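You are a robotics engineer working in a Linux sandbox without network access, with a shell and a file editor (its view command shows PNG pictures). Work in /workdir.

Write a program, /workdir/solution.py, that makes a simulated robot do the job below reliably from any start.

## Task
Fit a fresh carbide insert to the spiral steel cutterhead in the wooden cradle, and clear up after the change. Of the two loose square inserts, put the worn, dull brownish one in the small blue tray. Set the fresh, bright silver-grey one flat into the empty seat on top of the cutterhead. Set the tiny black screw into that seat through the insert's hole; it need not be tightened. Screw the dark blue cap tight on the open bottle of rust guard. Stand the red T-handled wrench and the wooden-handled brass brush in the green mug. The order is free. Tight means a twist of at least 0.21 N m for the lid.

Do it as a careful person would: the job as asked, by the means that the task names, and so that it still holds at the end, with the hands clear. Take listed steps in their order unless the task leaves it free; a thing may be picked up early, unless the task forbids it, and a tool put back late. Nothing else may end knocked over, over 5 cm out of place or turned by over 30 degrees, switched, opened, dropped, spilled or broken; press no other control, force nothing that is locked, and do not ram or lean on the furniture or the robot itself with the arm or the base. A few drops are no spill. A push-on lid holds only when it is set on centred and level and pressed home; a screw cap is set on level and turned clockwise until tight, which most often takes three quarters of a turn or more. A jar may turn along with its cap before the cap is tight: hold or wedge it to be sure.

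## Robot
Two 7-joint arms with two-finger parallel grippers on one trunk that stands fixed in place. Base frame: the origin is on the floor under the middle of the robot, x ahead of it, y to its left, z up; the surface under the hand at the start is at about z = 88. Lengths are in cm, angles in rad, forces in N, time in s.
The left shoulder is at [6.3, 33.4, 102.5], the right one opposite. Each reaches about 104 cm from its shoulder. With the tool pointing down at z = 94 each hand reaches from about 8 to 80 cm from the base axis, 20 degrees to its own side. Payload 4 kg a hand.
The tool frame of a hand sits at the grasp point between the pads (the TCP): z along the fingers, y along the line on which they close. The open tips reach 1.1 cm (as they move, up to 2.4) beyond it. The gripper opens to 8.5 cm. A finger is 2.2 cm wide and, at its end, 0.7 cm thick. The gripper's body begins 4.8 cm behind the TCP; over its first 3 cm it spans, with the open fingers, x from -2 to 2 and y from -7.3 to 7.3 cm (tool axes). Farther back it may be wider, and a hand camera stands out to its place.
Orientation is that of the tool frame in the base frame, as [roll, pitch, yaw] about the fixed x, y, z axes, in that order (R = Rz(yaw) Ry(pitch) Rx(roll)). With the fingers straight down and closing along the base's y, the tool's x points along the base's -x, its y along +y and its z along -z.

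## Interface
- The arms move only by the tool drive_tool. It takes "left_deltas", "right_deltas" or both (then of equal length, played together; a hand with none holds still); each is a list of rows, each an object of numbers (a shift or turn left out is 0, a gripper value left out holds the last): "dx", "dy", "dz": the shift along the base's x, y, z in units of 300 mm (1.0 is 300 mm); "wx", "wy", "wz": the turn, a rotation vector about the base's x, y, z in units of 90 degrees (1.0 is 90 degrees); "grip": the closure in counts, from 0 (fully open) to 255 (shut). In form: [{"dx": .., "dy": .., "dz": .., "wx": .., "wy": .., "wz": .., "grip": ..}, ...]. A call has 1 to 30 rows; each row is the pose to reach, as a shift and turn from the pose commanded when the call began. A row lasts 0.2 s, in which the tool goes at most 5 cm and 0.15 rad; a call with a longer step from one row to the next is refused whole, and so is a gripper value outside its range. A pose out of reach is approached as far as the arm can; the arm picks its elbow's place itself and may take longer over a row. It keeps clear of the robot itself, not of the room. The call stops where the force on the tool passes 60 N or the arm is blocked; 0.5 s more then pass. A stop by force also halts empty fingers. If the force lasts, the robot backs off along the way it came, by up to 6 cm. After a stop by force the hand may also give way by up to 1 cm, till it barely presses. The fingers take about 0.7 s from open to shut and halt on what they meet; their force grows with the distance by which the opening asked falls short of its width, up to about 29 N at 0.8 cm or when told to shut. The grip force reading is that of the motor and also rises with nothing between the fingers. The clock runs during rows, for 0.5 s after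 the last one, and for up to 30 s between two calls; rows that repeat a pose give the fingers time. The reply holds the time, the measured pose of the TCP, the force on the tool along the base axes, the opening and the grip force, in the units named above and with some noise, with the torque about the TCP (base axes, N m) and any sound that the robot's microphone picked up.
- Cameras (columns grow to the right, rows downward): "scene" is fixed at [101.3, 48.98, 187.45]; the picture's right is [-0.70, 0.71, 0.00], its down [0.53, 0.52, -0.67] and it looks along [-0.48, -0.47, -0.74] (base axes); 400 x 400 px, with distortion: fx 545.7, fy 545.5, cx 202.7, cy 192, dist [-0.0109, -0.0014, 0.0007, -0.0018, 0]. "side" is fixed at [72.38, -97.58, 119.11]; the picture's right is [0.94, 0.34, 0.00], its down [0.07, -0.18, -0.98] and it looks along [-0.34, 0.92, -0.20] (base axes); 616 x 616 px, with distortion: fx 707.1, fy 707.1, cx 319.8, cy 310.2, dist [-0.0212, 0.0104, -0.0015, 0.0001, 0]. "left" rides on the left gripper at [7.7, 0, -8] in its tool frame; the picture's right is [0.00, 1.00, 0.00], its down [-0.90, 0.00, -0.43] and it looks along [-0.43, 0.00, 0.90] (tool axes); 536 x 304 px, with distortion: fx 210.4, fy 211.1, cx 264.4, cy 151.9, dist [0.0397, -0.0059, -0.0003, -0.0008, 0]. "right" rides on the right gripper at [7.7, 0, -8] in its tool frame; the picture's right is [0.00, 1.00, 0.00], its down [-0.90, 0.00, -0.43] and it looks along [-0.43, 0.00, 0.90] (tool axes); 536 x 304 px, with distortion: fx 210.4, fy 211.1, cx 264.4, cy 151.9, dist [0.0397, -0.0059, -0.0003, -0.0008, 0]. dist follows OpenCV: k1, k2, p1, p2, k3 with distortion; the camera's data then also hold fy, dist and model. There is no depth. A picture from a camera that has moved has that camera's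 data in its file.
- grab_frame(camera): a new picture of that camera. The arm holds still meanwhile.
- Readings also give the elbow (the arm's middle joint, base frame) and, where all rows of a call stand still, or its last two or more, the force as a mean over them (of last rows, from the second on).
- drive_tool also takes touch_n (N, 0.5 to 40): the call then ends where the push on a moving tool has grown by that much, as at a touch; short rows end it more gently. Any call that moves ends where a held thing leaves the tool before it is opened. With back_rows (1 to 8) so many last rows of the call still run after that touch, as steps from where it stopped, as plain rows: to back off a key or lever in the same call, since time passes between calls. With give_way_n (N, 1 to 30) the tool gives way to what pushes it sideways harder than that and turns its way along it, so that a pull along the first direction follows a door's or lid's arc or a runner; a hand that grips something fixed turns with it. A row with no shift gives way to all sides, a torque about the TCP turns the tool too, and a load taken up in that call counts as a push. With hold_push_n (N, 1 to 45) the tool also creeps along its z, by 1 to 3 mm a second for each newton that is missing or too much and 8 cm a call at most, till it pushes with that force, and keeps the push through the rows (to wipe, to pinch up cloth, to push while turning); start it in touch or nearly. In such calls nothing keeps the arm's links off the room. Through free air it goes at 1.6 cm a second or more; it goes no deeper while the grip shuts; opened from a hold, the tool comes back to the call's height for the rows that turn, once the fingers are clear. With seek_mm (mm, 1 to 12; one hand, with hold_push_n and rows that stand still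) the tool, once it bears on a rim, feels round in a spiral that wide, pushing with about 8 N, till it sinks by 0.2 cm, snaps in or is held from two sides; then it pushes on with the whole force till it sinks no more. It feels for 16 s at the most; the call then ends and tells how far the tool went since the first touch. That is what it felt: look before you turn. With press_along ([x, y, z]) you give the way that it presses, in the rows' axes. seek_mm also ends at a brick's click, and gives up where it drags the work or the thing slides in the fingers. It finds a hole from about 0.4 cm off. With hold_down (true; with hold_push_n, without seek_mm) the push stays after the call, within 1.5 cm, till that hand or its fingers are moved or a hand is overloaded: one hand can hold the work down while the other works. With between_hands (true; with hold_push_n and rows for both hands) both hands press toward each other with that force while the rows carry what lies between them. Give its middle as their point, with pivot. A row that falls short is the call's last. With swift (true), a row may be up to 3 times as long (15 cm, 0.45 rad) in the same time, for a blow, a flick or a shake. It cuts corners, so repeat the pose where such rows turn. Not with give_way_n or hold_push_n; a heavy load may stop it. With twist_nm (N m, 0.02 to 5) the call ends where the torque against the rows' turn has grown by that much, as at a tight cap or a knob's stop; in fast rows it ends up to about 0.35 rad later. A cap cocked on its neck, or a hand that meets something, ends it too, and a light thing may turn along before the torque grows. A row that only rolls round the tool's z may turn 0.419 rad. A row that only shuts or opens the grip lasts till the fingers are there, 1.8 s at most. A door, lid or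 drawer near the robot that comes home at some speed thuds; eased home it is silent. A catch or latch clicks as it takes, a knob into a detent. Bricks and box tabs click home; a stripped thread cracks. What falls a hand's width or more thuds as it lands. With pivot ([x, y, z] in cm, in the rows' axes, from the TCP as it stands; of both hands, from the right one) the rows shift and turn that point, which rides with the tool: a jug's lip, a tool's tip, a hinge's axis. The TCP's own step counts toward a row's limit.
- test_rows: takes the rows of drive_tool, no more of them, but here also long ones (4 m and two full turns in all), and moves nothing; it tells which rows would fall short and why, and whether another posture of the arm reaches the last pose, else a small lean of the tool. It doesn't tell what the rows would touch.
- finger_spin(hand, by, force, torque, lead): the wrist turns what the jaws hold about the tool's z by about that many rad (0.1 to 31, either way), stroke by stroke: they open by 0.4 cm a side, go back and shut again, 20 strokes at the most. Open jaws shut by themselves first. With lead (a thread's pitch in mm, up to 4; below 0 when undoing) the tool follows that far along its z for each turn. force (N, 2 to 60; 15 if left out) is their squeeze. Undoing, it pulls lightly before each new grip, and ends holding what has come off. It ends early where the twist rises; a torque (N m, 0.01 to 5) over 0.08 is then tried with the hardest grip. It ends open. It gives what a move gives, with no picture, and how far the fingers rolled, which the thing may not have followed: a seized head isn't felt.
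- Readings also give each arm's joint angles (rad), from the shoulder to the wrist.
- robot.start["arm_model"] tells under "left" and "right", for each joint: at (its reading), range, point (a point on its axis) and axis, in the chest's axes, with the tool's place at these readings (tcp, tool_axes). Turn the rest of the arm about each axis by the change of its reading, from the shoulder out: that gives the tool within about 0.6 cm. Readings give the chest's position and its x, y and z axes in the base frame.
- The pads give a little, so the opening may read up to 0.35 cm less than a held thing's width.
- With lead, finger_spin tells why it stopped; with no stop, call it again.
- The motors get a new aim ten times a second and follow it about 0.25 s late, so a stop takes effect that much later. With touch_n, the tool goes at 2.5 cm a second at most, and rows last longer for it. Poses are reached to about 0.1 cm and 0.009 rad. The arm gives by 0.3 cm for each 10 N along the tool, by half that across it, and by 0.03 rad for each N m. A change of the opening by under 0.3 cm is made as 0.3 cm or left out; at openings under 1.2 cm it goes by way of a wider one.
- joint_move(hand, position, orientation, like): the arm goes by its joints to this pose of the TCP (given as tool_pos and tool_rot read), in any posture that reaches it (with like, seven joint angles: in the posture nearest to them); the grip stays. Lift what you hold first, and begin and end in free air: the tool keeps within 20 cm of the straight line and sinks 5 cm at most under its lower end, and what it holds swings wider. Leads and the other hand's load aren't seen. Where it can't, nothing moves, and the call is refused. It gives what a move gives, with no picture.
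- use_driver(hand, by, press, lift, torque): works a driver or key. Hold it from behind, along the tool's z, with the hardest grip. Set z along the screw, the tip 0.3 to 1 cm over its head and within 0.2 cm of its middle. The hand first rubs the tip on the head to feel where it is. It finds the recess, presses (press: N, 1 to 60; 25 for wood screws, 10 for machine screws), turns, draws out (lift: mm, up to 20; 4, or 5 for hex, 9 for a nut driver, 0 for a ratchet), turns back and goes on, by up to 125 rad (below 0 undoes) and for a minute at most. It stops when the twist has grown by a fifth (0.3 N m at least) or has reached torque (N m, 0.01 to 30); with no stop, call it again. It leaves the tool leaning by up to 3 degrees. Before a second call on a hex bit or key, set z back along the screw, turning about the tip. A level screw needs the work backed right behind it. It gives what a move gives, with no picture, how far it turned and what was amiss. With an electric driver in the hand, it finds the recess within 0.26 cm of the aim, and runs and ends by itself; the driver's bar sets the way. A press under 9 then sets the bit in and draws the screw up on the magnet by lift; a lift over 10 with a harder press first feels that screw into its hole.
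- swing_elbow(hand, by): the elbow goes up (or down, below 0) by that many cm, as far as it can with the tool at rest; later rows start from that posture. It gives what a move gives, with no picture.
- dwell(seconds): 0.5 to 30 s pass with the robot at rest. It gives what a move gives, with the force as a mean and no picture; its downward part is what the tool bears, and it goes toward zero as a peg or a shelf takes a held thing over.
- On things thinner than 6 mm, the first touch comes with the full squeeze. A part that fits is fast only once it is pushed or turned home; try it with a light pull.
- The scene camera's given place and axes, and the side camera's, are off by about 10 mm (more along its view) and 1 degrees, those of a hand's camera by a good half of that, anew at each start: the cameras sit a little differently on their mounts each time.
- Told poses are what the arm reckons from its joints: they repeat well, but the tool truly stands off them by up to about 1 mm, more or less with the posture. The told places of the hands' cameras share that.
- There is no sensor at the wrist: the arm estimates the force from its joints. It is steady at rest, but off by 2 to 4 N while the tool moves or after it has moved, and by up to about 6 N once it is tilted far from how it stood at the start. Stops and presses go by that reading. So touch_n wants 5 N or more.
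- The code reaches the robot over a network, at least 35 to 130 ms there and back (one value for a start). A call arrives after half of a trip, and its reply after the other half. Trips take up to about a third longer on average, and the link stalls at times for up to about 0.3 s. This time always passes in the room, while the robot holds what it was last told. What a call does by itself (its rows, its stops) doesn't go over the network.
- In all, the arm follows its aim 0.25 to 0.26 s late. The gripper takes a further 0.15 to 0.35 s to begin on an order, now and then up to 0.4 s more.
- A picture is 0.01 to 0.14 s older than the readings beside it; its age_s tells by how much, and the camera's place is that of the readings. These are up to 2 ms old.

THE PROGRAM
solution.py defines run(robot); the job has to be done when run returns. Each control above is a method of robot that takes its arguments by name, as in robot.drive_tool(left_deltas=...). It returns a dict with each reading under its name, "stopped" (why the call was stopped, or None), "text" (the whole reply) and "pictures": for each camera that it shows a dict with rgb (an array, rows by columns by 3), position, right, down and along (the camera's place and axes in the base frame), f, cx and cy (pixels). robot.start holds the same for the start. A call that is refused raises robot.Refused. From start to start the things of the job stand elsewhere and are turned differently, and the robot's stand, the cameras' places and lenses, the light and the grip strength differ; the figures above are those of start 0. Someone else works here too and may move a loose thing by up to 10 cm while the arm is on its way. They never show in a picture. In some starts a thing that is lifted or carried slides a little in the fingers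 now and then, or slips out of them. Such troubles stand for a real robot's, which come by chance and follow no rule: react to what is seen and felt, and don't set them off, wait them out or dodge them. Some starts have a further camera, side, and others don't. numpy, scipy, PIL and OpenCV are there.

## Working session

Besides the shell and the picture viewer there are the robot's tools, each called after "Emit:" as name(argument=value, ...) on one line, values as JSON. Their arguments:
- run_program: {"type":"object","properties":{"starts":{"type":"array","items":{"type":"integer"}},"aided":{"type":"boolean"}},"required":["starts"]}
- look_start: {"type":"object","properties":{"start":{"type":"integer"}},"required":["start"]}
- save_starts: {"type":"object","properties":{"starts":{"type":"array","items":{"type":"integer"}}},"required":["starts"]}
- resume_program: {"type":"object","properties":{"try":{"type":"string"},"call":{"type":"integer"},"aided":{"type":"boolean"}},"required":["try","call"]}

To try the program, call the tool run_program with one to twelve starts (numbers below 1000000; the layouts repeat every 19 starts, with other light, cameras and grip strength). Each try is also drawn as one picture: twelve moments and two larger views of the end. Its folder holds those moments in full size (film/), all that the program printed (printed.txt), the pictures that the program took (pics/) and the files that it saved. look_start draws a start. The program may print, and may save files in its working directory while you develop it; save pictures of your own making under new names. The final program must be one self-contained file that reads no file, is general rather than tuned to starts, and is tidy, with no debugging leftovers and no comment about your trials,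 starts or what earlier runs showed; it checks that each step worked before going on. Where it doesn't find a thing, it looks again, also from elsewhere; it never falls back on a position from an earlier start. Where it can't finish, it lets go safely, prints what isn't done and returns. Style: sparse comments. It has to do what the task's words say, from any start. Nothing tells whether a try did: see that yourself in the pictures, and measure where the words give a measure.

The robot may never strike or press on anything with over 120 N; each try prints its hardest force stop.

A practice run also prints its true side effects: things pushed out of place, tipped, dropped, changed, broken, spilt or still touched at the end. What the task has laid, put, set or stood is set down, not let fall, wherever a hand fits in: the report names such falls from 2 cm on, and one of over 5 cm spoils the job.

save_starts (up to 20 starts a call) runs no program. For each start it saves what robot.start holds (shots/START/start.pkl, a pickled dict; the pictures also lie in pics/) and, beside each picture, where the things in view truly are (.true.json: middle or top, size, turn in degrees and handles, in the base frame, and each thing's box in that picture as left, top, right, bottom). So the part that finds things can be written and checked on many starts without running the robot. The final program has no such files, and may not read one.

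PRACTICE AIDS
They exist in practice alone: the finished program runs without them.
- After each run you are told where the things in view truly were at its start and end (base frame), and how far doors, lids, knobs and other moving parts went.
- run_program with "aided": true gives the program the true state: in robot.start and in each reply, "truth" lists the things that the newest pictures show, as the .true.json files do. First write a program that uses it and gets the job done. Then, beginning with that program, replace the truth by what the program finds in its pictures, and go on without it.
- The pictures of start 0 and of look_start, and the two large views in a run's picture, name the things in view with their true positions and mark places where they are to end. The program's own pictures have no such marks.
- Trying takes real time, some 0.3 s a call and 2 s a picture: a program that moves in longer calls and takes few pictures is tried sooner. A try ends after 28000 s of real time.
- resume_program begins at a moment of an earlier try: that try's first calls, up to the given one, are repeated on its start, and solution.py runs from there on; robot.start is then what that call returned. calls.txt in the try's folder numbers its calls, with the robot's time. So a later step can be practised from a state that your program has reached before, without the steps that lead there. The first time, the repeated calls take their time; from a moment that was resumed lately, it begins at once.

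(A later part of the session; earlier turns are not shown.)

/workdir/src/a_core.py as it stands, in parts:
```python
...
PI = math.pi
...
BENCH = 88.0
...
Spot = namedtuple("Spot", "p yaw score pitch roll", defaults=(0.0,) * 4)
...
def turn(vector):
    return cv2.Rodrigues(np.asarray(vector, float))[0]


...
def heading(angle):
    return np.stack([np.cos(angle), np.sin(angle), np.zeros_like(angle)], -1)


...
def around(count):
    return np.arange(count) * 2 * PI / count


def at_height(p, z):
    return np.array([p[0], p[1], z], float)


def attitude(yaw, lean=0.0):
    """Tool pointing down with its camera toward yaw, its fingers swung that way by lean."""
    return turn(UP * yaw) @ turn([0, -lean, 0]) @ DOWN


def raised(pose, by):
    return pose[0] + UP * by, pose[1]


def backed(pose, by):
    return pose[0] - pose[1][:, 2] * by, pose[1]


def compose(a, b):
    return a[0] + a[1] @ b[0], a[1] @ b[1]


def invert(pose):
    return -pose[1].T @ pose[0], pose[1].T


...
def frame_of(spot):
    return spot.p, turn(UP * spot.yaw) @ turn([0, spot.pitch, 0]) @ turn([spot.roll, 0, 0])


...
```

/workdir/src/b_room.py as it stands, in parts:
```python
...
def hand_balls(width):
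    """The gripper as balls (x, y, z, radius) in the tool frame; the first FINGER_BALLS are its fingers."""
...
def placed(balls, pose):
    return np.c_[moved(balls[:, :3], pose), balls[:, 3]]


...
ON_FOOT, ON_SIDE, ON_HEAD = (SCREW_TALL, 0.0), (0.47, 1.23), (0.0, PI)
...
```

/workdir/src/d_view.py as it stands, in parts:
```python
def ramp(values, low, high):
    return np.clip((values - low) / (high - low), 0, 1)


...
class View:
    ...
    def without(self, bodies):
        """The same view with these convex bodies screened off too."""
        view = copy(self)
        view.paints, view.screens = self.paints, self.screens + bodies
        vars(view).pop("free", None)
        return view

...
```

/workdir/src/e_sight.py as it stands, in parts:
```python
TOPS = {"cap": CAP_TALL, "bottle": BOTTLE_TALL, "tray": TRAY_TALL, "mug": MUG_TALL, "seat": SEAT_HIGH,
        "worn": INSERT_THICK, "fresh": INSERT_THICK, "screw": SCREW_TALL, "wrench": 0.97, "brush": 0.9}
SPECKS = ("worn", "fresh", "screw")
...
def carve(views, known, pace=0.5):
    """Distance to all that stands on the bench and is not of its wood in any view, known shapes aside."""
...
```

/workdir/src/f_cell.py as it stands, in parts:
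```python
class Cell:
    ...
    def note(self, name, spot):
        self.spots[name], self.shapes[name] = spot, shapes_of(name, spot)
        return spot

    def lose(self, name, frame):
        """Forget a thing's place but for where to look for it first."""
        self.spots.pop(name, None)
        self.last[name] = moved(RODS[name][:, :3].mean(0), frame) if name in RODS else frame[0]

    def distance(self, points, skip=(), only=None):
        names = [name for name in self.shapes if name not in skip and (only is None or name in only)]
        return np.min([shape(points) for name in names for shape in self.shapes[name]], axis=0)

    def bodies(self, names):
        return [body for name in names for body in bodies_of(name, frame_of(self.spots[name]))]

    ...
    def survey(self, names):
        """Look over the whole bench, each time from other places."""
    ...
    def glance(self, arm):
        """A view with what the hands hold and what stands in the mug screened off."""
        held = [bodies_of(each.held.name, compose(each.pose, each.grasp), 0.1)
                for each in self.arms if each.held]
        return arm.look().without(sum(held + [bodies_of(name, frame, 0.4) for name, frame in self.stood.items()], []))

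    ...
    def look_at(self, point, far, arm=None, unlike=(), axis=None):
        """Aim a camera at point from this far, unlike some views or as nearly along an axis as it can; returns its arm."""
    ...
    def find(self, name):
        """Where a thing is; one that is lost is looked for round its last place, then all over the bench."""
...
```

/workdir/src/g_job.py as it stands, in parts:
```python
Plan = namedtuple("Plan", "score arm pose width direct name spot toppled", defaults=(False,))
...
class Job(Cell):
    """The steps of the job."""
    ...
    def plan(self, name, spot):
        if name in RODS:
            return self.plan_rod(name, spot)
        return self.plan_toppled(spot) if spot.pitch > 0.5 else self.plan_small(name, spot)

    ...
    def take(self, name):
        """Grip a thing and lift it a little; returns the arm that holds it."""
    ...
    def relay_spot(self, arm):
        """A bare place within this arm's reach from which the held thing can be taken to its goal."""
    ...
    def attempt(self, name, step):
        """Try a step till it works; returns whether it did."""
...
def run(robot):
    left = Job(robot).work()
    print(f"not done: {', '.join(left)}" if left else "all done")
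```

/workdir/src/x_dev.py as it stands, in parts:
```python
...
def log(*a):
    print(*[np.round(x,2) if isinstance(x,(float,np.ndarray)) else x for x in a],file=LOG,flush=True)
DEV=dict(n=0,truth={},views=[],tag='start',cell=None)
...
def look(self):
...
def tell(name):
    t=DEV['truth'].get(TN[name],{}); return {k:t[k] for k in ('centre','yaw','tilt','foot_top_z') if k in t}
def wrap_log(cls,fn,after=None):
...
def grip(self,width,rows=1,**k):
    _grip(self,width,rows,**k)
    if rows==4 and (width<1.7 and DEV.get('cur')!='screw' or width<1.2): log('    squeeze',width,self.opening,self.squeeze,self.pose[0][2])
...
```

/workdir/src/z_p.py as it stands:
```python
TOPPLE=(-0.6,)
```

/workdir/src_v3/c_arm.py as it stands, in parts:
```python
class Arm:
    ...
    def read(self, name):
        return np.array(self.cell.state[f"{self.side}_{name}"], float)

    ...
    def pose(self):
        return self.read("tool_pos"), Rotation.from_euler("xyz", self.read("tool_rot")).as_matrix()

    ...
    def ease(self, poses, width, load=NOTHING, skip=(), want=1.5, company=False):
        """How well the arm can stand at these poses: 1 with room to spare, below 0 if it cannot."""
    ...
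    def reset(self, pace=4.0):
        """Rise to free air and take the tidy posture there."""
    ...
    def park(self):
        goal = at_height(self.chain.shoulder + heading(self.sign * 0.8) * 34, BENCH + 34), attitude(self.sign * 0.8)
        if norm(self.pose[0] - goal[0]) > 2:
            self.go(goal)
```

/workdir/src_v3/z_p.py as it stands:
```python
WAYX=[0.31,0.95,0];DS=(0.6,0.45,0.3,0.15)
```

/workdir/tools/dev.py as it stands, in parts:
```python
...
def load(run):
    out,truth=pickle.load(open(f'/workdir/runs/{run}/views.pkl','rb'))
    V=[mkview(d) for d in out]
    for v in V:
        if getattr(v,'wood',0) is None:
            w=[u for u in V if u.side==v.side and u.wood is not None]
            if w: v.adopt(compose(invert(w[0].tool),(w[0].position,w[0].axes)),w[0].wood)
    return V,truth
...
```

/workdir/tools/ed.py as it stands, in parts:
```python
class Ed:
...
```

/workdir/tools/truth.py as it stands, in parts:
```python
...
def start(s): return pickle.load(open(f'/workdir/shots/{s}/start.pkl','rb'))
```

View /workdir/view/a.png

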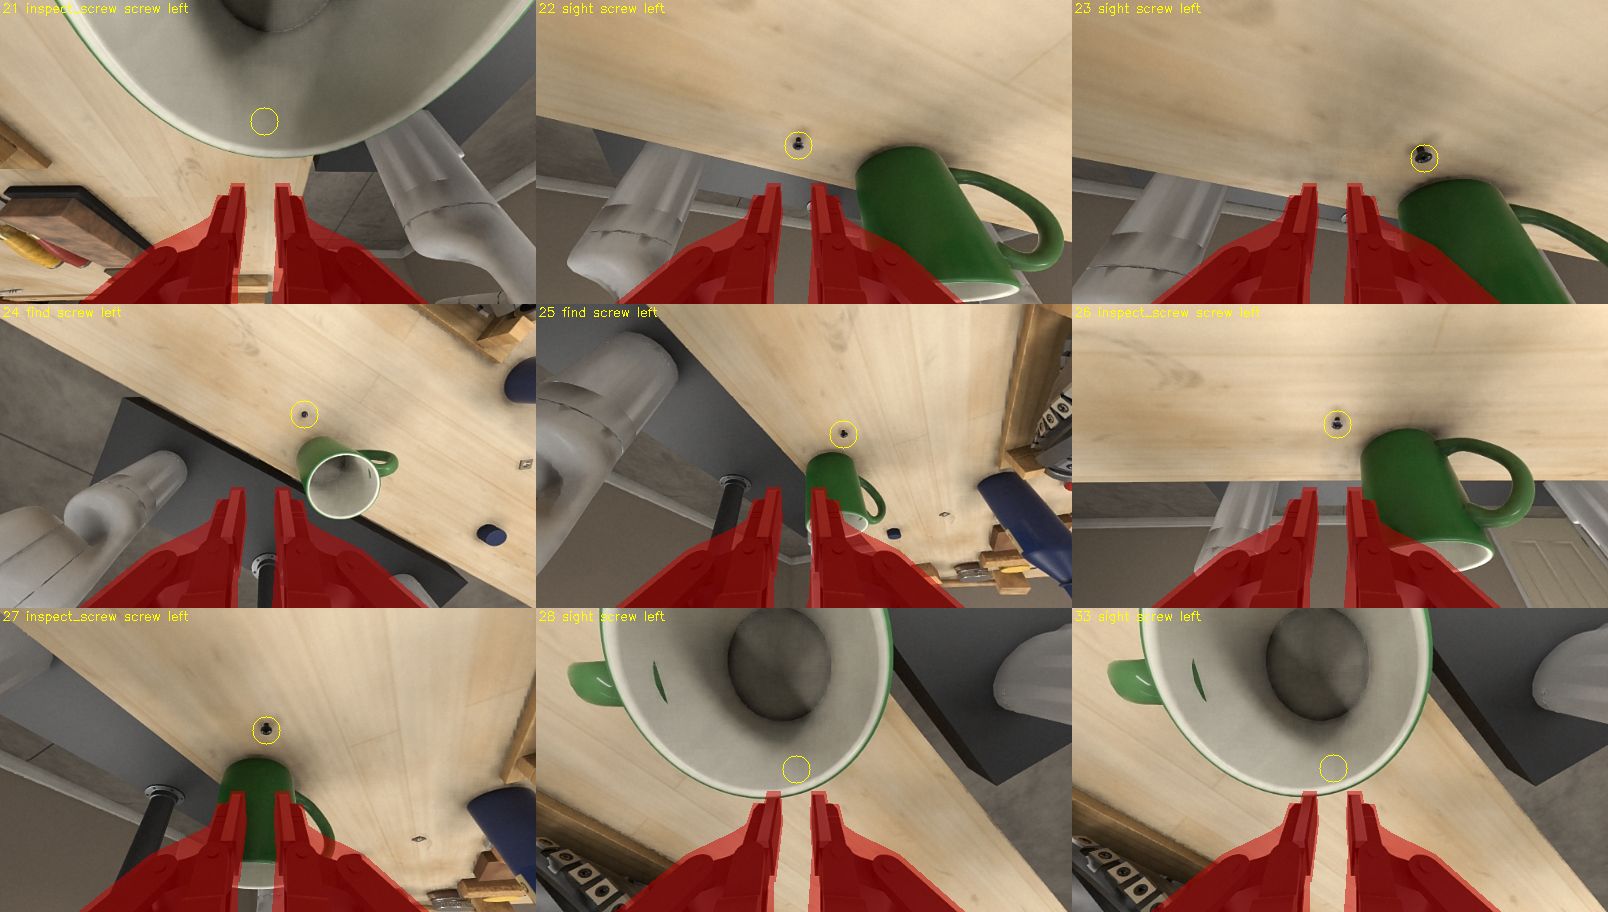

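```bash
cd /workdir; ls shots | tr '\n' ' '; cd tools; cat >> dev.py <<'E'
class FakeRobot:
    class Refused(Exception): pass
    def __init__(s,n):
        s.start=pickle.load(open(f'/workdir/shots/{n%19}/start.pkl','rb'))
def offline(run,index):
    V,T=load(run); job=Job(FakeRobot(int(run.split('start')[1])))
    for k,x in V[13].spots.items(): job.note(k,Spot(*x))
    loose=job.bodies(n for n in job.spots if n!='seat')
    job.shapes['clutter']=[carve([v.without(loose) for v in V[:12]],job.shapes['seat'])]
    for k in list(job.spots): del job.spots[k],job.shapes[k]
    for k,x in V[index].spots.items(): job.note(k,Spot(*x))
    return job,V
E
cat > t24.py <<'E'
from dev import *
job,V=offline('041_start27',31)
s=job.spots['screw']; print(s)
for x in range(30,72,6):
  for y in (-36,-24,-12,0,12,24):
    row=[]
    for yaw in around(8):
        sp=Spot(np.array([x,y,BENCH+ON_SIDE[0]]),yaw,pitch=ON_SIDE[1])
        R=attitude(yaw+PI,0.87); pose=sp.p-R@(-0.55,0,1.95),R
        row.append(max(a.ease([pose,backed(pose,3),raised(backed(pose,3),2.5)],1.9,skip=('screw',)) for a in job.arms))
    print(x,y,np.round(row,2))
a=job.arms[0]; b=placed(hand_balls(1.9),pose); print(np.round(b[np.argsort(b[:,2]-b[:,3])][:60:2,2:]-[BENCH,0],2).T)
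print(np.round(b[44:,2]-b[44:,3]-BENCH,2))
E
python t24.py
```

```text
0 1 10 11 12 13 14 15 16 17 18 2 3 4 5 6 7 8 9 Spot(p=array([ 37.097, -11.561,  88.47 ]), yaw=np.float64(5.235987755982989), score=0.9062826633453369, pitch=1.23, roll=0.0)
30 -36 [-5.05 -0.25 -1.25 -0.24 -3.56 -5.05 -0.27 -0.28]
30 -24 [-4.96 -0.25 -3.8  -0.99 -0.97 -5.4  -0.28 -0.27]
30 -12 [-1.46 -2.04 -2.14 -1.76 -1.47 -2.03 -4.96 -1.79]
30 0 [-0.38 -0.44 -1.5  -2.04 -2.02 -1.22 -3.76 -0.26]
30 12 [-0.39 -0.27 -4.96 -1.29 -0.8  -2.63 -2.04 -0.25]
30 24 [-4.97 -0.27 -0.28 -5.4  -1.   -0.26 -0.26 -0.25]
36 -36 [-5.05 -0.27 -0.24 -0.24 -1.77 -4.97 -0.27 -0.28]
36 -24 [-4.96 -0.25 -0.3  -2.62 -0.24 -5.25 -0.27 -0.27]
36 -12 [-0.28 -0.86 -0.26 -2.25 -3.25 -2.23 -0.27 -0.26]
36 0 [-4.97 -1.31 -0.27 -1.65 -2.05 -2.88 -0.36 -0.25]
36 12 [-2.68 -0.58 -0.27 -0.27 -1.49 -1.73 -0.26 -1.3 ]
36 24 [-4.96 -0.27 -0.27 -5.25 -0.24 -0.26 -0.25 -1.19]
42 -36 [-5.04 -0.72 -0.4  -0.23 -0.27 -0.28 -0.62 -0.72]
42 -24 [-5.   -0.61 -0.24 -3.48 -0.24 -5.08 -0.62 -0.72]
42 -12 [-5.06 -1.66 -0.26 -0.26 -4.2  -0.27 -0.26 -0.26]
42 0 [-5.23 -2.51 -1.75 -0.26 -1.57 -3.47 -1.01 -2.46]
42 12 [-5.06 -2.44 -1.02 -0.27 -0.25 -0.26 -1.74 -2.52]
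42 24 [-5.   -0.27 -0.28 -5.08 -0.24 -0.25 -0.64 -2.16]
48 -36 [-5.22 -0.73 -0.68 -0.65 -0.69 -0.72 -0.71 -4.98]
48 -24 [-5.24 -0.7  -0.45 -0.67 -0.66 -0.73 -0.71 -0.72]
48 -12 [-5.4  -0.86 -2.52 -0.89 -3.31 -0.27 -0.32 -0.27]
48 0 [-9.   -2.44 -2.65 -2.51 -1.51 -1.53 -1.18 -1.52]
48 12 [-5.4  -2.28 -1.61 -2.33 -1.51 -2.51 -2.62 -2.44]
48 24 [-5.24 -0.27 -0.26 -0.28 -0.23 -1.44 -2.63 -1.41]
54 -36 [-9.   -5.08 -0.7  -0.68 -5.   -0.71 -0.71 -5.2 ]
54 -24 [-9.   -9.   -0.23 -0.59 -0.69 -0.72 -0.63 -4.99]
54 -12 [-9.   -0.28 -0.24 -1.7  -0.91 -0.27 -0.25 -0.28]
54 0 [-9.   -0.38 -1.66 -2.6  -2.47 -2.52 -0.98 -0.44]
54 12 [-9.   -0.5  -0.89 -2.55 -2.44 -2.58 -1.66 -0.41]
54 24 [-9.   -4.99 -0.63 -0.49 -0.39 -2.22 -0.56 -9.  ]
60 -36 [-9.   -9.   -0.45 -0.62 -0.69 -0.64 -0.65 -9.  ]
60 -24 [-9.   -9.   -0.24 -0.24 -0.55 -0.5  -0.25 -9.  ]
60 -12 [-9.   -9.   -0.23 -0.82 -0.23 -0.26 -0.24 -9.  ]
60 0 [-9.   -9.   -0.24 -1.25 -2.58 -0.25 -0.24 -9.  ]
60 12 [-9.   -9.   -0.29 -0.6  -2.54 -1.24 -0.63 -9.  ]
60 24 [-9.   -9.   -0.25 -0.48 -0.46 -1.11 -0.24 -9.  ]
66 -36 [-9.   -9.   -0.26 -0.25 -0.58 -0.25 -0.27 -9.  ]
66 -24 [-9.   -9.   -0.38 -0.33 -0.39 -0.26 -0.42 -9.  ]
66 -12 [-9.   -9.   -0.24 -0.24 -0.23 -0.26 -0.25 -9.  ]
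66 0 [-9.   -9.   -0.24 -0.36 -0.62 -0.32 -0.56 -9.  ]
66 12 [-9.   -9.   -0.47 -0.66 -0.62 -0.64 -0.56 -9.  ]
66 24 [-9.   -9.   -0.26 -0.25 -0.25 -0.23 -0.26 -9.  ]
[[ 0.48  0.99  1.4   1.65  1.91  2.26  2.42  2.59  2.9   3.1   3.48  3.74  4.86  4.32  4.38  5.95  4.57  4.78  6.86  5.22  5.3   6.14  6.19  6.61  7.03 11.82 13.38 14.61 17.21 22.14]
 [ 0.5   0.5   0.5   0.65  0.5   0.8   0.65  0.7   0.85  0.8   0.75  0.85  1.8   0.75  0.75  2.2   0.7   0.85  2.6   0.75  0.75  0.75  0.75  0.85  0.75  4.8   1.6   2.3   2.5   4.8 ]]
[ 4.26  4.26  4.92 12.31 11.78  3.06  3.06  3.75 14.71 14.71  7.02  9.6  12.18 14.76 17.34]
```

```bash
cd /workdir/tools; cat ed.py; cat > e1.py <<'E'
from ed import *
R=Ed('c_arm.py')
R('''    def lifted(self, pose, z):''','''    def outlook(self, pose, point, skip):
        """How clear the camera's line of sight to a point is at this pose: 1 with room to spare, 0 if screened."""
        line = point + (compose(pose, self.mount)[0] - point) * np.linspace(0.1, 1, 40)[:, None]
        return float(ramp(self.cell.distance(line, skip).min(), 0.25, 0.9))

    def lifted(self, pose, z):''')
R=Ed('f_cell.py')
R('''        options = []
        for each in [arm] if arm else''','''        options, own = [], [name for name in self.shapes if self.distance(point, only=(name,)) < 0.3]
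        for each in [arm] if arm else''')
R('''                cost += sum(max(0.0, 0.6''','''                cost += 0.8 * (1 - each.outlook(pose, point, own))
                cost += sum(max(0.0, 0.6''')
R('''            views = [self.glance(arm)]
            views.append(self.glance(self.look_at(known.p, 17, arm, views, heading(axis + PI / 2))))
''','''            views = [self.glance(arm)]
            views.append(self.glance(self.look_at(known.p, 17, arm, views, heading(axis + PI / 2))))
            views = [view.without(self.bodies(name for name in self.spots if name not in SPECKS)) for view in views]
''')
R=Ed('g_job.py')
R('''    def plan_small(self, name, spot):''','''    @staticmethod
    def access(arm, name, spot, pose, width):
        """How well the arm can come down to this grip on a small thing and see it on the way."""
        poses = [raised(pose, 0.5), backed(pose, 3), raised(backed(pose, 3), 2.5)]
        ease = arm.ease(poses, width, skip=(name,))
        return ease - 1.5 * (1 - min(arm.outlook(each, spot.p, (name,)) for each in poses[1:])) if ease > -3 else ease

    def plan_small(self, name, spot):''')
R('''here = arm.ease([pose, backed(pose, 3), raised(backed(pose, 3), 2.5)], width, skip=(name,))''','here = self.access(arm, name, spot, pose, width)')
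R('''            ease = arm.ease([pose, backed(pose, 3), raised(backed(pose, 3), 2.5)], width, skip=("screw",))
            plans.append(Plan(ease - 0.9 * (not direct), arm, pose''','''            ease = self.access(arm, "screw", spot, pose, width)
            plans.append(Plan(ease - 0.9 * (not direct), arm, pose''')
R('(-0.55 * np.sign(lean), 0, 1.95)','(-0.7 * np.sign(lean), 0, 2.05)')
E
python e1.py; cat > t24.py <<'E'
from dev import *
job,V=offline('041_start27',31)
s=job.spots['screw']; t=time.time(); p=job.plan('screw',s); print(p.score,p.direct,p.arm.side,time.time()-t)
arm=p.arm; arm.held=p; arm.grasp=compose(invert(p.pose),frame_of(s)); del job.spots['screw'],job.shapes['screw']
t=time.time(); s=job.relay_spot(arm); print(s,time.time()-t); arm.held=None
job.note('screw',s); p=job.plan('screw',s); print(p.score,p.direct,p.arm.side)
arm=p.arm; arm.held=p; arm.grasp=compose(invert(p.pose),frame_of(s)); del job.spots['screw'],job.shapes['screw']
t=time.time(); s=job.relay_spot(arm); print(s,time.time()-t); print(compose(frame_of(s),invert(arm.grasp)))
job,V=offline('041_start26',27)
s=job.spots['screw']; t=time.time(); p=job.plan('screw',s); print(p.score,p.direct,p.arm.side,p.pose,time.time()-t)
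E
python t24.py
```

```text
class Ed:
    def __init__(s,f): s.f='/workdir/src/'+f; s.s=open(s.f).read()
    def __call__(s,a,b):
        assert s.s.count(a)==1,(a,s.s.count(a)); s.s=s.s.replace(a,b); open(s.f,'w').write(s.s)
    def between(s,a,b,t):
        i=s.s.index(a); j=s.s.index(b,i) if b else len(s.s); s.s=s.s[:i]+t+s.s[j:]; open(s.f,'w').write(s.s)
1.023648172353813 True right 0.019636869430541992
Spot(p=array([ 39.  , -12.  ,  88.77]), yaw=np.float64(10.733774899765127), score=0.0, pitch=0.1, roll=0.0) 1.6932640075683594
1.5557891848704173 True left
Spot(p=array([ 39.  , -12.  ,  88.77]), yaw=np.float64(11.519173063162576), score=0.0, pitch=0.0, roll=0.0) 0.43453288078308105
(array([ 38.92 , -11.861,  90.372]), array([[ 0.964, -0.261,  0.05 ],
       [-0.256, -0.963, -0.086],
       [ 0.071,  0.071, -0.995]]))Traceback (most recent call last):
  File "/workdir/tools/t24.py", line 9, in <module>
    job,V=offline('041_start26',27)
          ~~~~~~~^^^^^^^^^^^^^^^^^^
  File "/workdir/tools/dev.py", line 60, in offline
    job.shapes['clutter']=[carve([v.without(loose) for v in V[:12]],job.shapes['seat'])]
                                  ~~~~~~~~~^^^^^^^
  File "/workdir/src/d_view.py", line 58, in without
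    view.paints, view.screens = self.paints, self.screens + bodies
                                ^^^^^^^^^^^
    val = self.func(instance)
  File "/workdir/src/d_view.py", line 70, in paints
    light, warm, green = (self.shades() - self.wood).transpose(2, 0, 1)
                          ~~~~~~~~~~~~~~^~~~~~~~~~~
TypeError: unsupported operand type(s) for -: 'float' and 'NoneType'
```

```bash
cd /workdir; python - <<'E'
s=open('tools/dev.py').read()
s=s.replace("    for k,x in V[13].spots.items()","    for v in V:\n        if v.wood is None: v.wood=V[13].wood\n    for k,x in V[13].spots.items()")
open('tools/dev.py','w').write(s)
E
cd tools; python t24.py | tail -4; cd ..
cat > src/z_exp2.py <<'E'
def work(self):
    for arm in self.arms: arm.reset()
    self.survey(TOPS)
    self.attempt('fresh',self.seat_insert)
    def drop():
        DEV['cur']='screw'
        arm=self.take('screw'); s=arm.held.spot
        p=arm.pose
        arm.line(raised(p,1.0),1.0)
        R=turn(arm.pose[1][:,1]*TOPPLE)@arm.pose[1]
        arm.line((at_height(p[0],p[0][2]+DROP),R),1.0)
        arm.grip(2.0,3); self.lose('screw',compose(arm.pose,arm.grasp)); arm.held=None
        arm.line(raised(arm.pose,4),1.0); arm.look(); log('dropped',tell('screw'))
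    if TOPPLE: self.attempt('screw',drop)
    self.attempt('screw',self.seat_screw)
    for arm in self.arms: arm.park()
    return []
Job.work=work
E
echo 'TOPPLE,DROP=-0.6,0.5' > src/z_p.py; tools/build.sh src/x_dev.py src/z_p.py src/z_exp2.py
```

```text
       [ 0.071,  0.071, -0.995]]))
1.12580385259244 True left (array([31.437, 16.144, 90.38 ]), array([[ 0.383,  0.924,  0.   ],
       [ 0.924, -0.383,  0.   ],
       [ 0.   ,  0.   , -1.   ]])) 0.2545487880706787
1865 solution.py
```

Emit:
run_program(starts=[26,27,42], aided=true)

```text
start 26: the program ran to its end; ended at 373 s after 174 calls; force stops 0; side effects: none; picture: runs/042_start26/film.png
truly, at the start (base frame, cm): worn carbide insert middle [41.1, -16.0, 88.1], turned 37.0 degrees; insert tray middle [67.3, -18.7, 88.8], turned -171.0 degrees; carbide insert middle [31.8, -25.5, 88.1], turned 105.0 degrees; top insert seat top [52.9, 12.0, 95.2], turned -108.0 degrees; insert screw middle [27.4, 20.0, 88.4], turned -58.0 degrees; rust guard bottle middle [49.2, -7.0, 96.1], turned -75.0 degrees; star wrench middle [64.0, -9.0, 88.9], turned -90.0 degrees; mug top [26.9, 10.0, 88.7], turned -43.0 degrees; brass brush middle [61.1, 11.9, 88.9], turned -87.0 degrees; mug middle [28.2, 8.8, 92.7], turned -43.0 degrees; polishing block middle [53.4, -21.0, 89.6], turned -5.0 degrees; lid middle [30.0, -20.0, 88.8], turned -90.0 degrees; helical cutterhead middle [52.9, 13.0, 92.3], turned -90.0 degrees; walnut panel middle [55.9, -34.0, 88.9], turned -90.0 degrees; cutterhead cradle middle [52.9, 12.0, 90.3], turned -90.0 degrees; bench dog middle [69.2, 0.9, 89.1], turned 5.0 degrees
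truly, at the end (base frame, cm): worn carbide insert middle [41.1, -16.0, 88.1], turned 37.0 degrees; insert tray middle [67.3, -18.7, 88.8], turned -171.0 degrees; carbide insert middle [52.9, 12.0, 95.4], turned 162.0 degrees; top insert seat top [52.9, 12.0, 95.2], turned -108.0 degrees; insert screw middle [52.9, 12.0, 95.5], turned -17.0 degrees; rust guard bottle middle [49.2, -7.0, 96.1], turned -75.0 degrees; star wrench middle [64.0, -9.0, 88.9], turned -90.0 degrees; mug top [26.9, 9.9, 88.7], turned -42.0 degrees; brass brush middle [61.1, 11.9, 88.9], turned -87.0 degrees; beech blank middle [32.4, -58.0, 90.0], turned -85.0 degrees; wax tin lid middle [45.4, -60.0, 91.6], turned -90.0 degrees; wax tin middle [45.4, -60.0, 89.9], turned -90.0 degrees; pine board middle [41.4, 79.0, 89.4], turned -90.0 degrees; sanding block middle [53.4, -50.0, 89.5], turned -5.0 degrees; wooden mallet middle [44.4, -76.0, 91.0], turned 2.0 degrees; waterstone middle [52.4, 41.0, 89.8], turned -90.0 degrees
all done

start 27: the program ran to its end; ended at 509 s after 273 calls; force stops 0; side effects: none; picture: runs/042_start27/film.png
truly, at the start (base frame, cm): worn carbide insert middle [26.6, -34.0, 88.1], turned 68.0 degrees; insert tray middle [67.3, -27.3, 88.8], turned -40.0 degrees; carbide insert middle [40.8, -31.0, 88.1], turned 167.0 degrees; top insert seat top [47.9, 7.0, 95.2], turned -108.0 degrees; insert screw middle [37.0, -9.1, 88.4], turned 65.0 degrees; rust guard bottle middle [28.9, -11.7, 96.1], turned -124.0 degrees; star wrench middle [77.7, -3.2, 88.9], turned -69.0 degrees; mug top [25.3, 2.0, 88.7], turned 80.0 degrees; brass brush middle [56.1, 6.9, 88.9], turned -87.0 degrees; helical cutterhead middle [47.9, 8.0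, 92.3], turned -90.0 degrees; mug middle [25.6, 3.8, 92.7], turned 80.0 degrees; cutterhead cradle middle [47.9, 7.0, 90.3], turned -90.0 degrees; polishing block middle [48.4, -26.0, 89.6], turned -5.0 degrees; lid middle [25.0, -25.0, 88.8], turned -90.0 degrees; walnut panel middle [50.9, -39.0, 88.9], turned -90.0 degrees; bench dog middle [63.4, 11.9, 89.1], turned -10.0 degrees
truly, at the end (base frame, cm): worn carbide insert middle [26.6, -34.0, 88.1], turned 68.0 degrees; insert tray middle [67.3, -27.3, 88.8], turned -40.0 degrees; carbide insert middle [47.9, 7.0, 95.4], turned -105.0 degrees; top insert seat top [47.9, 7.0, 95.2], turned -108.0 degrees; insert screw middle [47.9, 7.0, 95.5], turned 32.0 degrees; rust guard bottle middle [28.9, -11.7, 96.1], turned -124.0 degrees; star wrench middle [77.7, -3.2, 88.9], turned -69.0 degrees; mug top [25.3, 2.0, 88.7], turned 80.0 degrees; brass brush middle [56.1, 6.9, 88.9], turned -87.0 degrees; beech blank middle [27.4, -63.0, 90.0], turned -85.0 degrees; wax tin lid middle [40.4, -65.0, 91.6], turned -90.0 degrees; wax tin middle [40.4, -65.0, 89.9], turned -90.0 degrees; pine board middle [36.5, 74.0, 89.4], turned -90.0 degrees; sanding block middle [48.4, -55.0, 89.5], turned -5.0 degrees; low-angle block plane middle [53.4, 63.5, 90.6], turned -86.0 degrees; beeswax puck middle [51.4, -67.0, 89.1], turned -90.0 degrees
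the screw slipped out
the screw slipped out
the screw slipped out
all done

start 42: the program ran to its end; ended at 377 s after 187 calls; force stops 0; side effects: none; picture: runs/042_start42/film.png
truly, at the start (base frame, cm): worn carbide insert middle [33.7, 5.4, 88.1], turned 66.0 degrees; insert tray middle [24.9, 3.7, 88.8], turned -116.0 degrees; carbide insert middle [40.5, -26.4, 88.1], turned -25.0 degrees; top insert seat top [47.9, 17.0, 95.2], turned -108.0 degrees; insert screw middle [32.3, 20.2, 88.4], turned 158.0 degrees; rust guard bottle middle [22.4, -30.3, 96.1], turned 144.0 degrees; star wrench middle [70.5, -6.0, 88.9], turned -12.0 degrees; mug top [30.0, 48.2, 88.7], turned 65.0 degrees; brass brush middle [56.1, 16.9, 88.9], turned -87.0 degrees; helical cutterhead middle [47.9, 18.0, 92.3], turned -90.0 degrees; cutterhead cradle middle [47.9, 17.0, 90.3], turned -90.0 degrees; lid middle [25.0, -15.0, 88.8], turned -90.0 degrees; polishing block middle [48.4, -16.0, 89.6], turned -5.0 degrees; bench dog middle [63.4, 22.0, 89.1], turned -10.0 degrees; walnut panel middle [50.9, -29.0, 88.9], turned -90.0 degrees; waterstone middle [47.4, 46.0, 89.8], turned -90.0 degrees
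truly, at the end (base frame, cm): worn carbide insert middle [33.7, 5.4, 88.1], turned 66.0 degrees; insert tray middle [24.9, 3.7, 88.8], turned -116.0 degrees; carbide insert middle [47.9, 17.0, 95.4], turned -16.0 degrees; top insert seat top [47.9, 17.0, 95.2], turned -108.0 degrees; insert screw middle [47.9, 17.0, 95.5], turned 34.0 degrees; rust guard bottle middle [22.4, -30.3, 96.1], turned 144.0 degrees; star wrench middle [70.5, -6.0, 88.9], turned -12.0 degrees; mug top [30.0, 48.2, 88.7], turned 65.0 degrees; brass brush middle [56.1, 16.9, 88.9], turned -87.0 degrees; mug middle [30.8, 49.8, 92.7], turned 65.0 degrees; wax tin lid middle [40.4, -55.0, 91.6], turned -90.0 degrees; beech blank middle [27.4, -53.0, 90.0], turned -85.0 degrees; wax tin middle [40.4, -55.0, 89.9], turned -90.0 degrees; wooden mallet middle [39.4, -71.0, 91.0], turned 2.0 degrees; waterstone middle [47.4, 46.0, 89.8], turned -90.0 degrees; beeswax puck middle [51.4, -57.0, 89.1], turned -90.0 degrees
all done
```

```bash
cd /workdir; for s in 26 27 42; do echo "## $s"; sed -n '/dropped/,$p' runs/042_start$s/log.txt | grep -vE "squeeze [0-9]|touch'|sight|reset" | sed "s/'centre': //; s/'foot_top_z'/z/; s/'//g" | cut -c1-170 ; done
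```

```text
## 26
dropped {[25.4, 21.4, 88.3], yaw: -23.0, tilt: 70, z: [87.7, 88.9]}
== step screw #90 t 181.9
  locate screw 2 score 0.83 at [25.5 21.2] yaw 0 err [ 0.09 -0.18] -0 cpu 0.33
  inspect [25.09 21.3  88.47] score 0.84 pitch 1.23 yaw 180.0 {[25.4, 21.4, 88.3], yaw: -23.0, tilt: 70, z: [87.7, 88.9]} cpu 1.27
  plan screw right -0.52 False [25.1 21.3 90.5] yaw -0 lean 0 cpu 1.37
  feel True right #105 t 201.7 [25.13 21.4  90.4 ] F [-0.4 -1.4  1.1] open 2.01 0.3
  squeezed right #107 t 205.3 [25.13 21.41 90.42] F [-0.9 -1.1  0.3] open 0.92 2.9
  load screw v32 share 0.83 [-0.2   0.04  1.95] pitch 70.47 err [-0.16  0.07  0.03] tilt 70 open 0.92 3.1
  took right #109 t 207.5 [25.08 21.27 93.55] F [-0.5  0.1 -0.5] open 0.92 3.1
  relay [30.   21.   88.47] 405.0 cpu 1.99
  feel True right #113 t 221.9 [29.92 20.85 90.41] F [-0.9  0.3  1.6] open 0.92 2.9
  inspect [29.92 20.88 88.47] score 0.75 pitch 1.23 yaw 37.5 {[29.6, 20.7, 88.3], yaw: -158.0, tilt: 70, z: [87.7, 88.9]} cpu 0.68
  plan screw left 0.51 True [30.8 21.7 90.3] yaw -143 lean 50 cpu 0.87
  feel True left #129 t 257.7 [30.87 21.77 90.37] F [0.7 1.  0.6] open 1.88 0.0
  squeezed left #133 t 264.8 [30.82 21.79 90.38] F [ 0.4  0.7 -0.4] open 0.96 4.3
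  load screw v37 share 0.83 [-0.7   0.05  2.13] pitch 20.63 err [-0.06  0.06 -0.04] tilt 69 open 0.96 4.3
  took left #135 t 266.8 [31.76 22.39 92.82] F [ 0.5  0.2 -2.3] open 0.96 4.3
  relay [30.   21.   88.77] 37.5 cpu 1.87
  feel True left #138 t 277.2 [29.07 20.11 90.63] F [-0.9  0.   0.2] open 0.92 3.6
  inspect [29.92 20.96 88.77] score 0.83 pitch 0.0 yaw 0.0 {[29.9, 20.9, 88.4], yaw: -142.0, tilt: 0, z: [88.0, 88.8]} cpu 0.6
  plan screw right 1.27 True [29.9 20.8 90.4] yaw -68 lean 0 cpu 0.99
  squeezed right #153 t 306.8 [29.93 20.83 90.65] F [-0.6  1.   1.3] open 0.96 4.4
  load screw v42 share 0.89 [-0.04 -0.02  1.88] pitch -0.0 err [ 0.03  0.01 -0.04] tilt 1 open 0.96 4.7
  took right #155 t 308.8 [29.91 20.83 93.41] F [-0.8  0.1 -1. ] open 0.96 4.7
  load screw v44 share 0.9 [-0.04 -0.02  1.88] pitch 0.0 err [-0.06  0.03 -0.02] tilt 1 open 0.96 4.7
  feel True right #164 t 323.9 [52.94 11.97 97.91] F [0.7 0.1 1.1] open 0.96 4.6
   keys [stopped, text, time_s, chest position, chest axes, fingers rolled, strokes, truth, pictures]
   # 167 finger_spin 359.9 [fingers rolled: 6.283, strokes: 5]
  squeezed right #169 t 363.1 [52.95 11.95 97.94] F [-1.5 -0.3 -2. ] open 0.96 3.0
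  confirm screw v46 share 0.88 off [-0.01  0.01] seat off [-0.01  0.01] {[52.9, 12.0, 95.5], yaw: -17.0, tilt: 0, z: [95.2, 95.9]}
   result screw {[52.9, 12.0, 95.5], yaw: -17.0, tilt: 0, z: [95.2, 95.9]}
end # 174 t 373.0 cpu 31.76 views 47
## 27
dropped {[36.2, -11.0, 88.3], yaw: 52.0, tilt: 70, z: [87.7, 88.9]}
== step screw #97 t 180.8
  locate screw 2 score 1.00 at [ 36.2 -11.1] yaw 0 err [ 0.02 -0.11] -0 cpu 0.35
  inspect [ 36.02 -11.35  88.47] score 0.89 pitch 1.23 yaw 240.0 {[36.2, -11.0, 88.3], yaw: 52.0, tilt: 70, z: [87.7, 88.9]} cpu 1.39
  plan screw left 0.15 False [ 36.2 -11.1  90.6] yaw -120 lean 23 cpu 1.52
  feel True left #116 t 223.5 [ 36.25 -11.16  90.66] F [-0.6  0.3  1.7] open 1.51 0.2
  squeezed left #118 t 226.9 [ 36.23 -11.15  90.66] F [-1.   0.1  0.9] open 0.97 1.8
  load screw v32 share 0.89 [-0.68 -0.02  2.09] pitch 86.61 err [-0.07 -0.1  -0.03] tilt 70 open 0.97 1.2
  took left #120 t 228.9 [ 36.52 -10.62  93.52] F [-0.1 -0.1 -0.4] open 0.97 1.2
  relay [ 39.   -12.    88.47] 285.0 cpu 1.69
  feel True left #123 t 237.8 [ 38.91 -11.84  90.67] F [-0.1  1.1  1.5] open 0.97 1.7
  inspect [ 38.96 -12.    88.47] score 0.87 pitch 1.23 yaw 277.5 {[38.8, -11.7, 88.3], yaw: 134.0, tilt: 71, z: [87.7, 89.0]} cpu 0.62
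  plan screw right 0.94 True [ 39.  -13.2  90.3] yaw 97 lean 50 cpu 0.76
  feel True right #137 t 264.6 [ 39.08 -13.29  90.4 ] F [2.3 0.1 2.1] open 1.87 0.1
  squeezed right #151 t 288.2 [ 39.09 -13.29  90.4 ] F [ 0.6 -1.4  1.3] open 0.72 0.1
  load screw v37 share 0.72 [-0.35 -0.2   2.58] pitch 20.63 err [ 1.38 -0.12 -2.13] tilt 70 open 0.72 0.1
  TROUBLE in take the screw slipped out
  locate screw 2 score 0.94 at [ 38.8 -11.7] yaw 0 err [ 0.02 -0.22] 0 cpu 0.4
== step screw #159 t 297.5
  inspect [ 39.02 -11.84  88.47] score 0.87 pitch 1.23 yaw 300.0 {[38.8, -11.5, 88.3], yaw: 108.0, tilt: 70, z: [87.7, 88.9]} cpu 0.57
  plan screw right 0.67 True [ 39.6 -12.9  90.3] yaw 120 lean 50 cpu 0.69
  feel True right #171 t 317.0 [ 39.67 -12.88  90.43] F [1.6 0.4 1.2] open 1.91 0.0
  squeezed right #173 t 320.5 [ 39.68 -12.88  90.45] F [ 1.3 -0.7  2.1] open 0.94 1.9
  load screw v44 share 0.68 [-0.79  0.    2.13] pitch 20.63 err [ 0.94  0.07 -2.55] tilt 71 open 0.83 0.1
  TROUBLE in take the screw slipped out
  locate screw 2 score 0.70 at [ 38.5 -11.7] yaw 0 err [-0.15 -0.16] -0 cpu 0.32
== step screw #181 t 329.9
  inspect [ 38.53 -11.82  88.47] score 0.87 pitch 1.23 yaw 262.5 {[38.6, -11.5, 88.3], yaw: 172.0, tilt: 71, z: [87.6, 89.0]} cpu 0.52
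  plan screw right 0.39 True [ 38.3 -13.   90.3] yaw 82 lean 50 cpu 0.66
  feel True right #194 t 351.1 [ 38.34 -13.09  90.39] F [ 0.8 -0.7  1. ] open 1.91 0.1
  squeezed right #208 t 375.3 [ 38.35 -13.09  90.39] F [1.2 0.4 1. ] open 0.83 0.0
  load screw v51 share 0.62 [-0.75 -0.    2.09] pitch 20.63 err [ 0.93  0.08 -2.74] tilt 70 open 0.83 0.1
  TROUBLE in take the screw slipped out
  locate screw 2 score 1.00 at [ 38.5 -11.4] yaw 0 err [ 0.01 -0.16] 0 cpu 0.32
== step screw #216 t 383.9
  inspect [ 38.67 -11.52  88.47] score 0.88 pitch 1.23 yaw 300.0 {[38.5, -11.2, 88.3], yaw: -171.0, tilt: 70, z: [87.6, 89.1]} cpu 0.52
  plan screw right 0.84 True [ 39.2 -12.6  90.3] yaw 120 lean 50 cpu 0.64
  feel True right #228 t 403.2 [ 39.23 -12.56  90.39] F [ 1.2 -1.2  2.6] open 1.94 0.0
  squeezed right #230 t 406.6 [ 39.22 -12.56  90.4 ] F [ 1.  -0.8  1.7] open 0.97 1.0
  load screw v58 share 0.87 [-0.76  0.    2.1 ] pitch 20.63 err [-0.01 -0.01 -0.09] tilt 69 open 0.97 2.1
  took right #232 t 408.5 [ 39.85 -13.54  92.72] F [0.5 2.9 0.7] open 0.97 2.1
  relay [ 39.   -12.    88.77] 615.0 cpu 1.84
  feel True right #235 t 419.8 [ 39.29 -10.75  90.64] F [-2.1 -1.2  0.9] open 0.97 1.7
  inspect [ 38.92 -11.92  88.77] score 0.92 pitch 0.0 yaw 0.0 {[39.0, -11.9, 88.4], yaw: 114.0, tilt: 0, z: [88.0, 88.8]} cpu 0.54
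  plan screw left 1.56 True [ 39.  -11.9  90.4] yaw -45 lean 0 cpu 0.94
  squeezed left #252 t 448.6 [ 38.97 -11.9   90.71] F [-1.   0.2  0.6] open 0.94 2.4
  load screw v63 share 0.91 [-0.03  0.03  1.94] pitch 0.0 err [-0.03  0.   -0.05] tilt 0 open 0.94 2.3
  took left #254 t 450.6 [ 38.92 -11.97  93.37] F [-1.1 -0.2 -1.6] open 0.94 2.3
  load screw v65 share 0.87 [-0.04 -0.01  1.94] pitch 0.0 err [-0.05 -0.06 -0.04] tilt 0 open 0.94 2.5
  feel True left #263 t 463.7 [47.96  7.02 97.93] F [ 0.3 -0.4  0.6] open 0.94 2.0
   keys [stopped, text, time_s, chest position, chest axes, fingers rolled, strokes, truth, pictures]
   # 266 finger_spin 497.9 [fingers rolled: 6.283, strokes: 4]
  squeezed left #268 t 500.8 [47.91  6.99 97.95] F [ 1.3 -1.   0.7] open 0.97 3.4
  confirm screw v67 share 0.73 off [ 0.04 -0.02] seat off [ 0.04 -0.02] {[47.9, 7.0, 95.5], yaw: 32.0, tilt: 0, z: [95.2, 95.9]}
   result screw {[47.9, 7.0, 95.5], yaw: 32.0, tilt: 0, z: [95.2, 95.9]}
end # 273 t 509.3 cpu 35.6 views 68
## 42
dropped {[35.0, 24.3, 88.3], yaw: 139.0, tilt: 70, z: [87.7, 88.9]}
== step screw #103 t 194.1
  locate screw 2 score 0.65 at [35.3 24.5] yaw 0 err [0.25 0.24] 0 cpu 0.34
  inspect [34.77 24.5  88.47] score 0.8 pitch 1.23 yaw 150.0 {[35.0, 24.3, 88.3], yaw: 139.0, tilt: 70, z: [87.7, 88.9]} cpu 1.24
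  plan screw right 0.13 False [34.7 24.5 90.5] yaw -30 lean 0 cpu 1.4
  feel True right #120 t 224.5 [34.78 24.45 90.38] F [-1.9  0.8  1.3] open 1.89 0.0
  squeezed right #124 t 231.6 [34.77 24.45 90.4 ] F [0.2 1.2 1.2] open 0.96 2.9
  load screw v35 share 0.88 [-0.05 -0.01  1.93] pitch 70.47 err [-0.   -0.   -0.01] tilt 70 open 0.96 3.7
  took right #126 t 233.8 [34.72 24.45 93.47] F [-1.6  1.1 -2.1] open 0.96 3.7
  relay [36.   24.   88.47] 195.0 cpu 1.95
  feel True right #129 t 242.6 [36.07 24.01 90.39] F [-0.8  0.5  2.8] open 0.96 3.4
  inspect [36.08 24.   88.47] score 0.84 pitch 1.23 yaw 195.0 {[36.4, 24.1, 88.3], yaw: -177.0, tilt: 70, z: [87.7, 88.9]} cpu 0.56
  route merit right -2.05 [36.  23.7 96.2] yaw -90 lean 23 -> [32.8 23.1 94.8] yaw 15 lean 50
  plan screw right 1.05 True [34.9 23.7 90.3] yaw 15 lean 50 cpu 0.83
  feel True right #144 t 273.9 [34.91 23.81 90.35] F [-1.9 -2.1  1.1] open 1.92 0.1
  squeezed right #146 t 277.4 [34.9  23.81 90.36] F [-2.1 -2.2  0.1] open 0.96 2.1
  load screw v40 share 0.85 [-0.7   0.01  2.1 ] pitch 20.63 err [ 0.02  0.11 -0.  ] tilt 71 open 0.96 1.6
  took right #148 t 279.4 [33.86 23.32 92.73] F [-3.  -1.5 -1.5] open 0.96 1.6
  relay [36.   24.   88.77] 510.0 cpu 1.96
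  feel True right #151 t 290.6 [37.04 23.4  90.61] F [-0.4  0.7  1.3] open 0.96 2.0
  inspect [36.   23.96 88.77] score 0.88 pitch 0.0 yaw 0.0 {[36.0, 24.0, 88.4], yaw: 135.0, tilt: 0, z: [88.0, 88.8]} cpu 0.53
  plan screw left 1.42 True [36.  24.  90.4] yaw 0 lean 0 cpu 0.9
  squeezed left #166 t 315.2 [36.07 24.01 90.61] F [ 1.3  0.  -1.7] open 0.93 1.9
  load screw v45 share 0.89 [-0.04 -0.04  1.84] pitch 0.0 err [-0.04 -0.12  0.01] tilt 0 open 0.93 1.2
  took left #168 t 317.2 [36.1  24.08 93.42] F [ 0.1 -0.7 -1. ] open 0.93 1.2
  load screw v47 share 0.89 [-0.04 -0.04  1.84] pitch 0.0 err [-0.07 -0.08 -0.01] tilt 0 open 0.93 1.6
  feel True left #177 t 330.9 [47.98 17.07 97.92] F [-1.4 -0.7  0.4] open 0.93 1.6
   keys [stopped, text, time_s, chest position, chest axes, fingers rolled, strokes, truth, pictures]
   # 180 finger_spin 365.4 [fingers rolled: 6.283, strokes: 4]
  squeezed left #182 t 368.6 [47.93 17.04 97.96] F [-0.9 -0.9 -0.6] open 0.96 1.3
  confirm screw v49 share 0.75 off [0.02 0.  ] seat off [0.02 0.  ] {[47.9, 17.0, 95.5], yaw: 34.0, tilt: 0, z: [95.2, 95.9]}
   result screw {[47.9, 17.0, 95.5], yaw: 34.0, tilt: 0, z: [95.2, 95.9]}
end # 187 t 377.2 cpu 32.88 views 50
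```

```bash
cd /workdir; cd tools; python - <<'E'
from ed import *
R=Ed('g_job.py')
R('''        for _ in range(5):
            try:
                step()''','''        for _ in range(8):
            try:
                step()''')
E
cd ..; cat > src/z_exp2.py <<'E'
def work(self):
    for arm in self.arms: arm.reset()
    self.survey(TOPS)
    self.attempt('fresh',self.seat_insert)
    def drop():
        DEV['cur']='screw'
        arm=self.take('screw'); s=arm.held.spot
        p=arm.pose
        if s.pitch<0.5:
            arm.line(raised(p,DROP),1.0)
            arm.line((arm.pose[0],turn(arm.pose[1][:,1]*TOPPLE)@arm.pose[1]),1.0)
        else: arm.line(raised(p,DROP),1.0)
        arm.grip(2.0,3); self.lose('screw',compose(arm.pose,arm.grasp)); arm.held=None
        arm.line(raised(arm.pose,2),1.0); arm.look(); self.find('screw'); log('dropped',tell('screw'))
    for k in range(3):
        self.attempt('screw',drop)
        if tell('screw')['tilt']>150: break
    self.attempt('screw',self.seat_screw)
    for arm in self.arms: arm.park()
    return []
Job.work=work
E
echo 'TOPPLE,DROP=-0.9,7' > src/z_p.py; tools/build.sh src/x_dev.py src/z_p.py src/z_exp2.py
```

```text
1868 solution.py
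```

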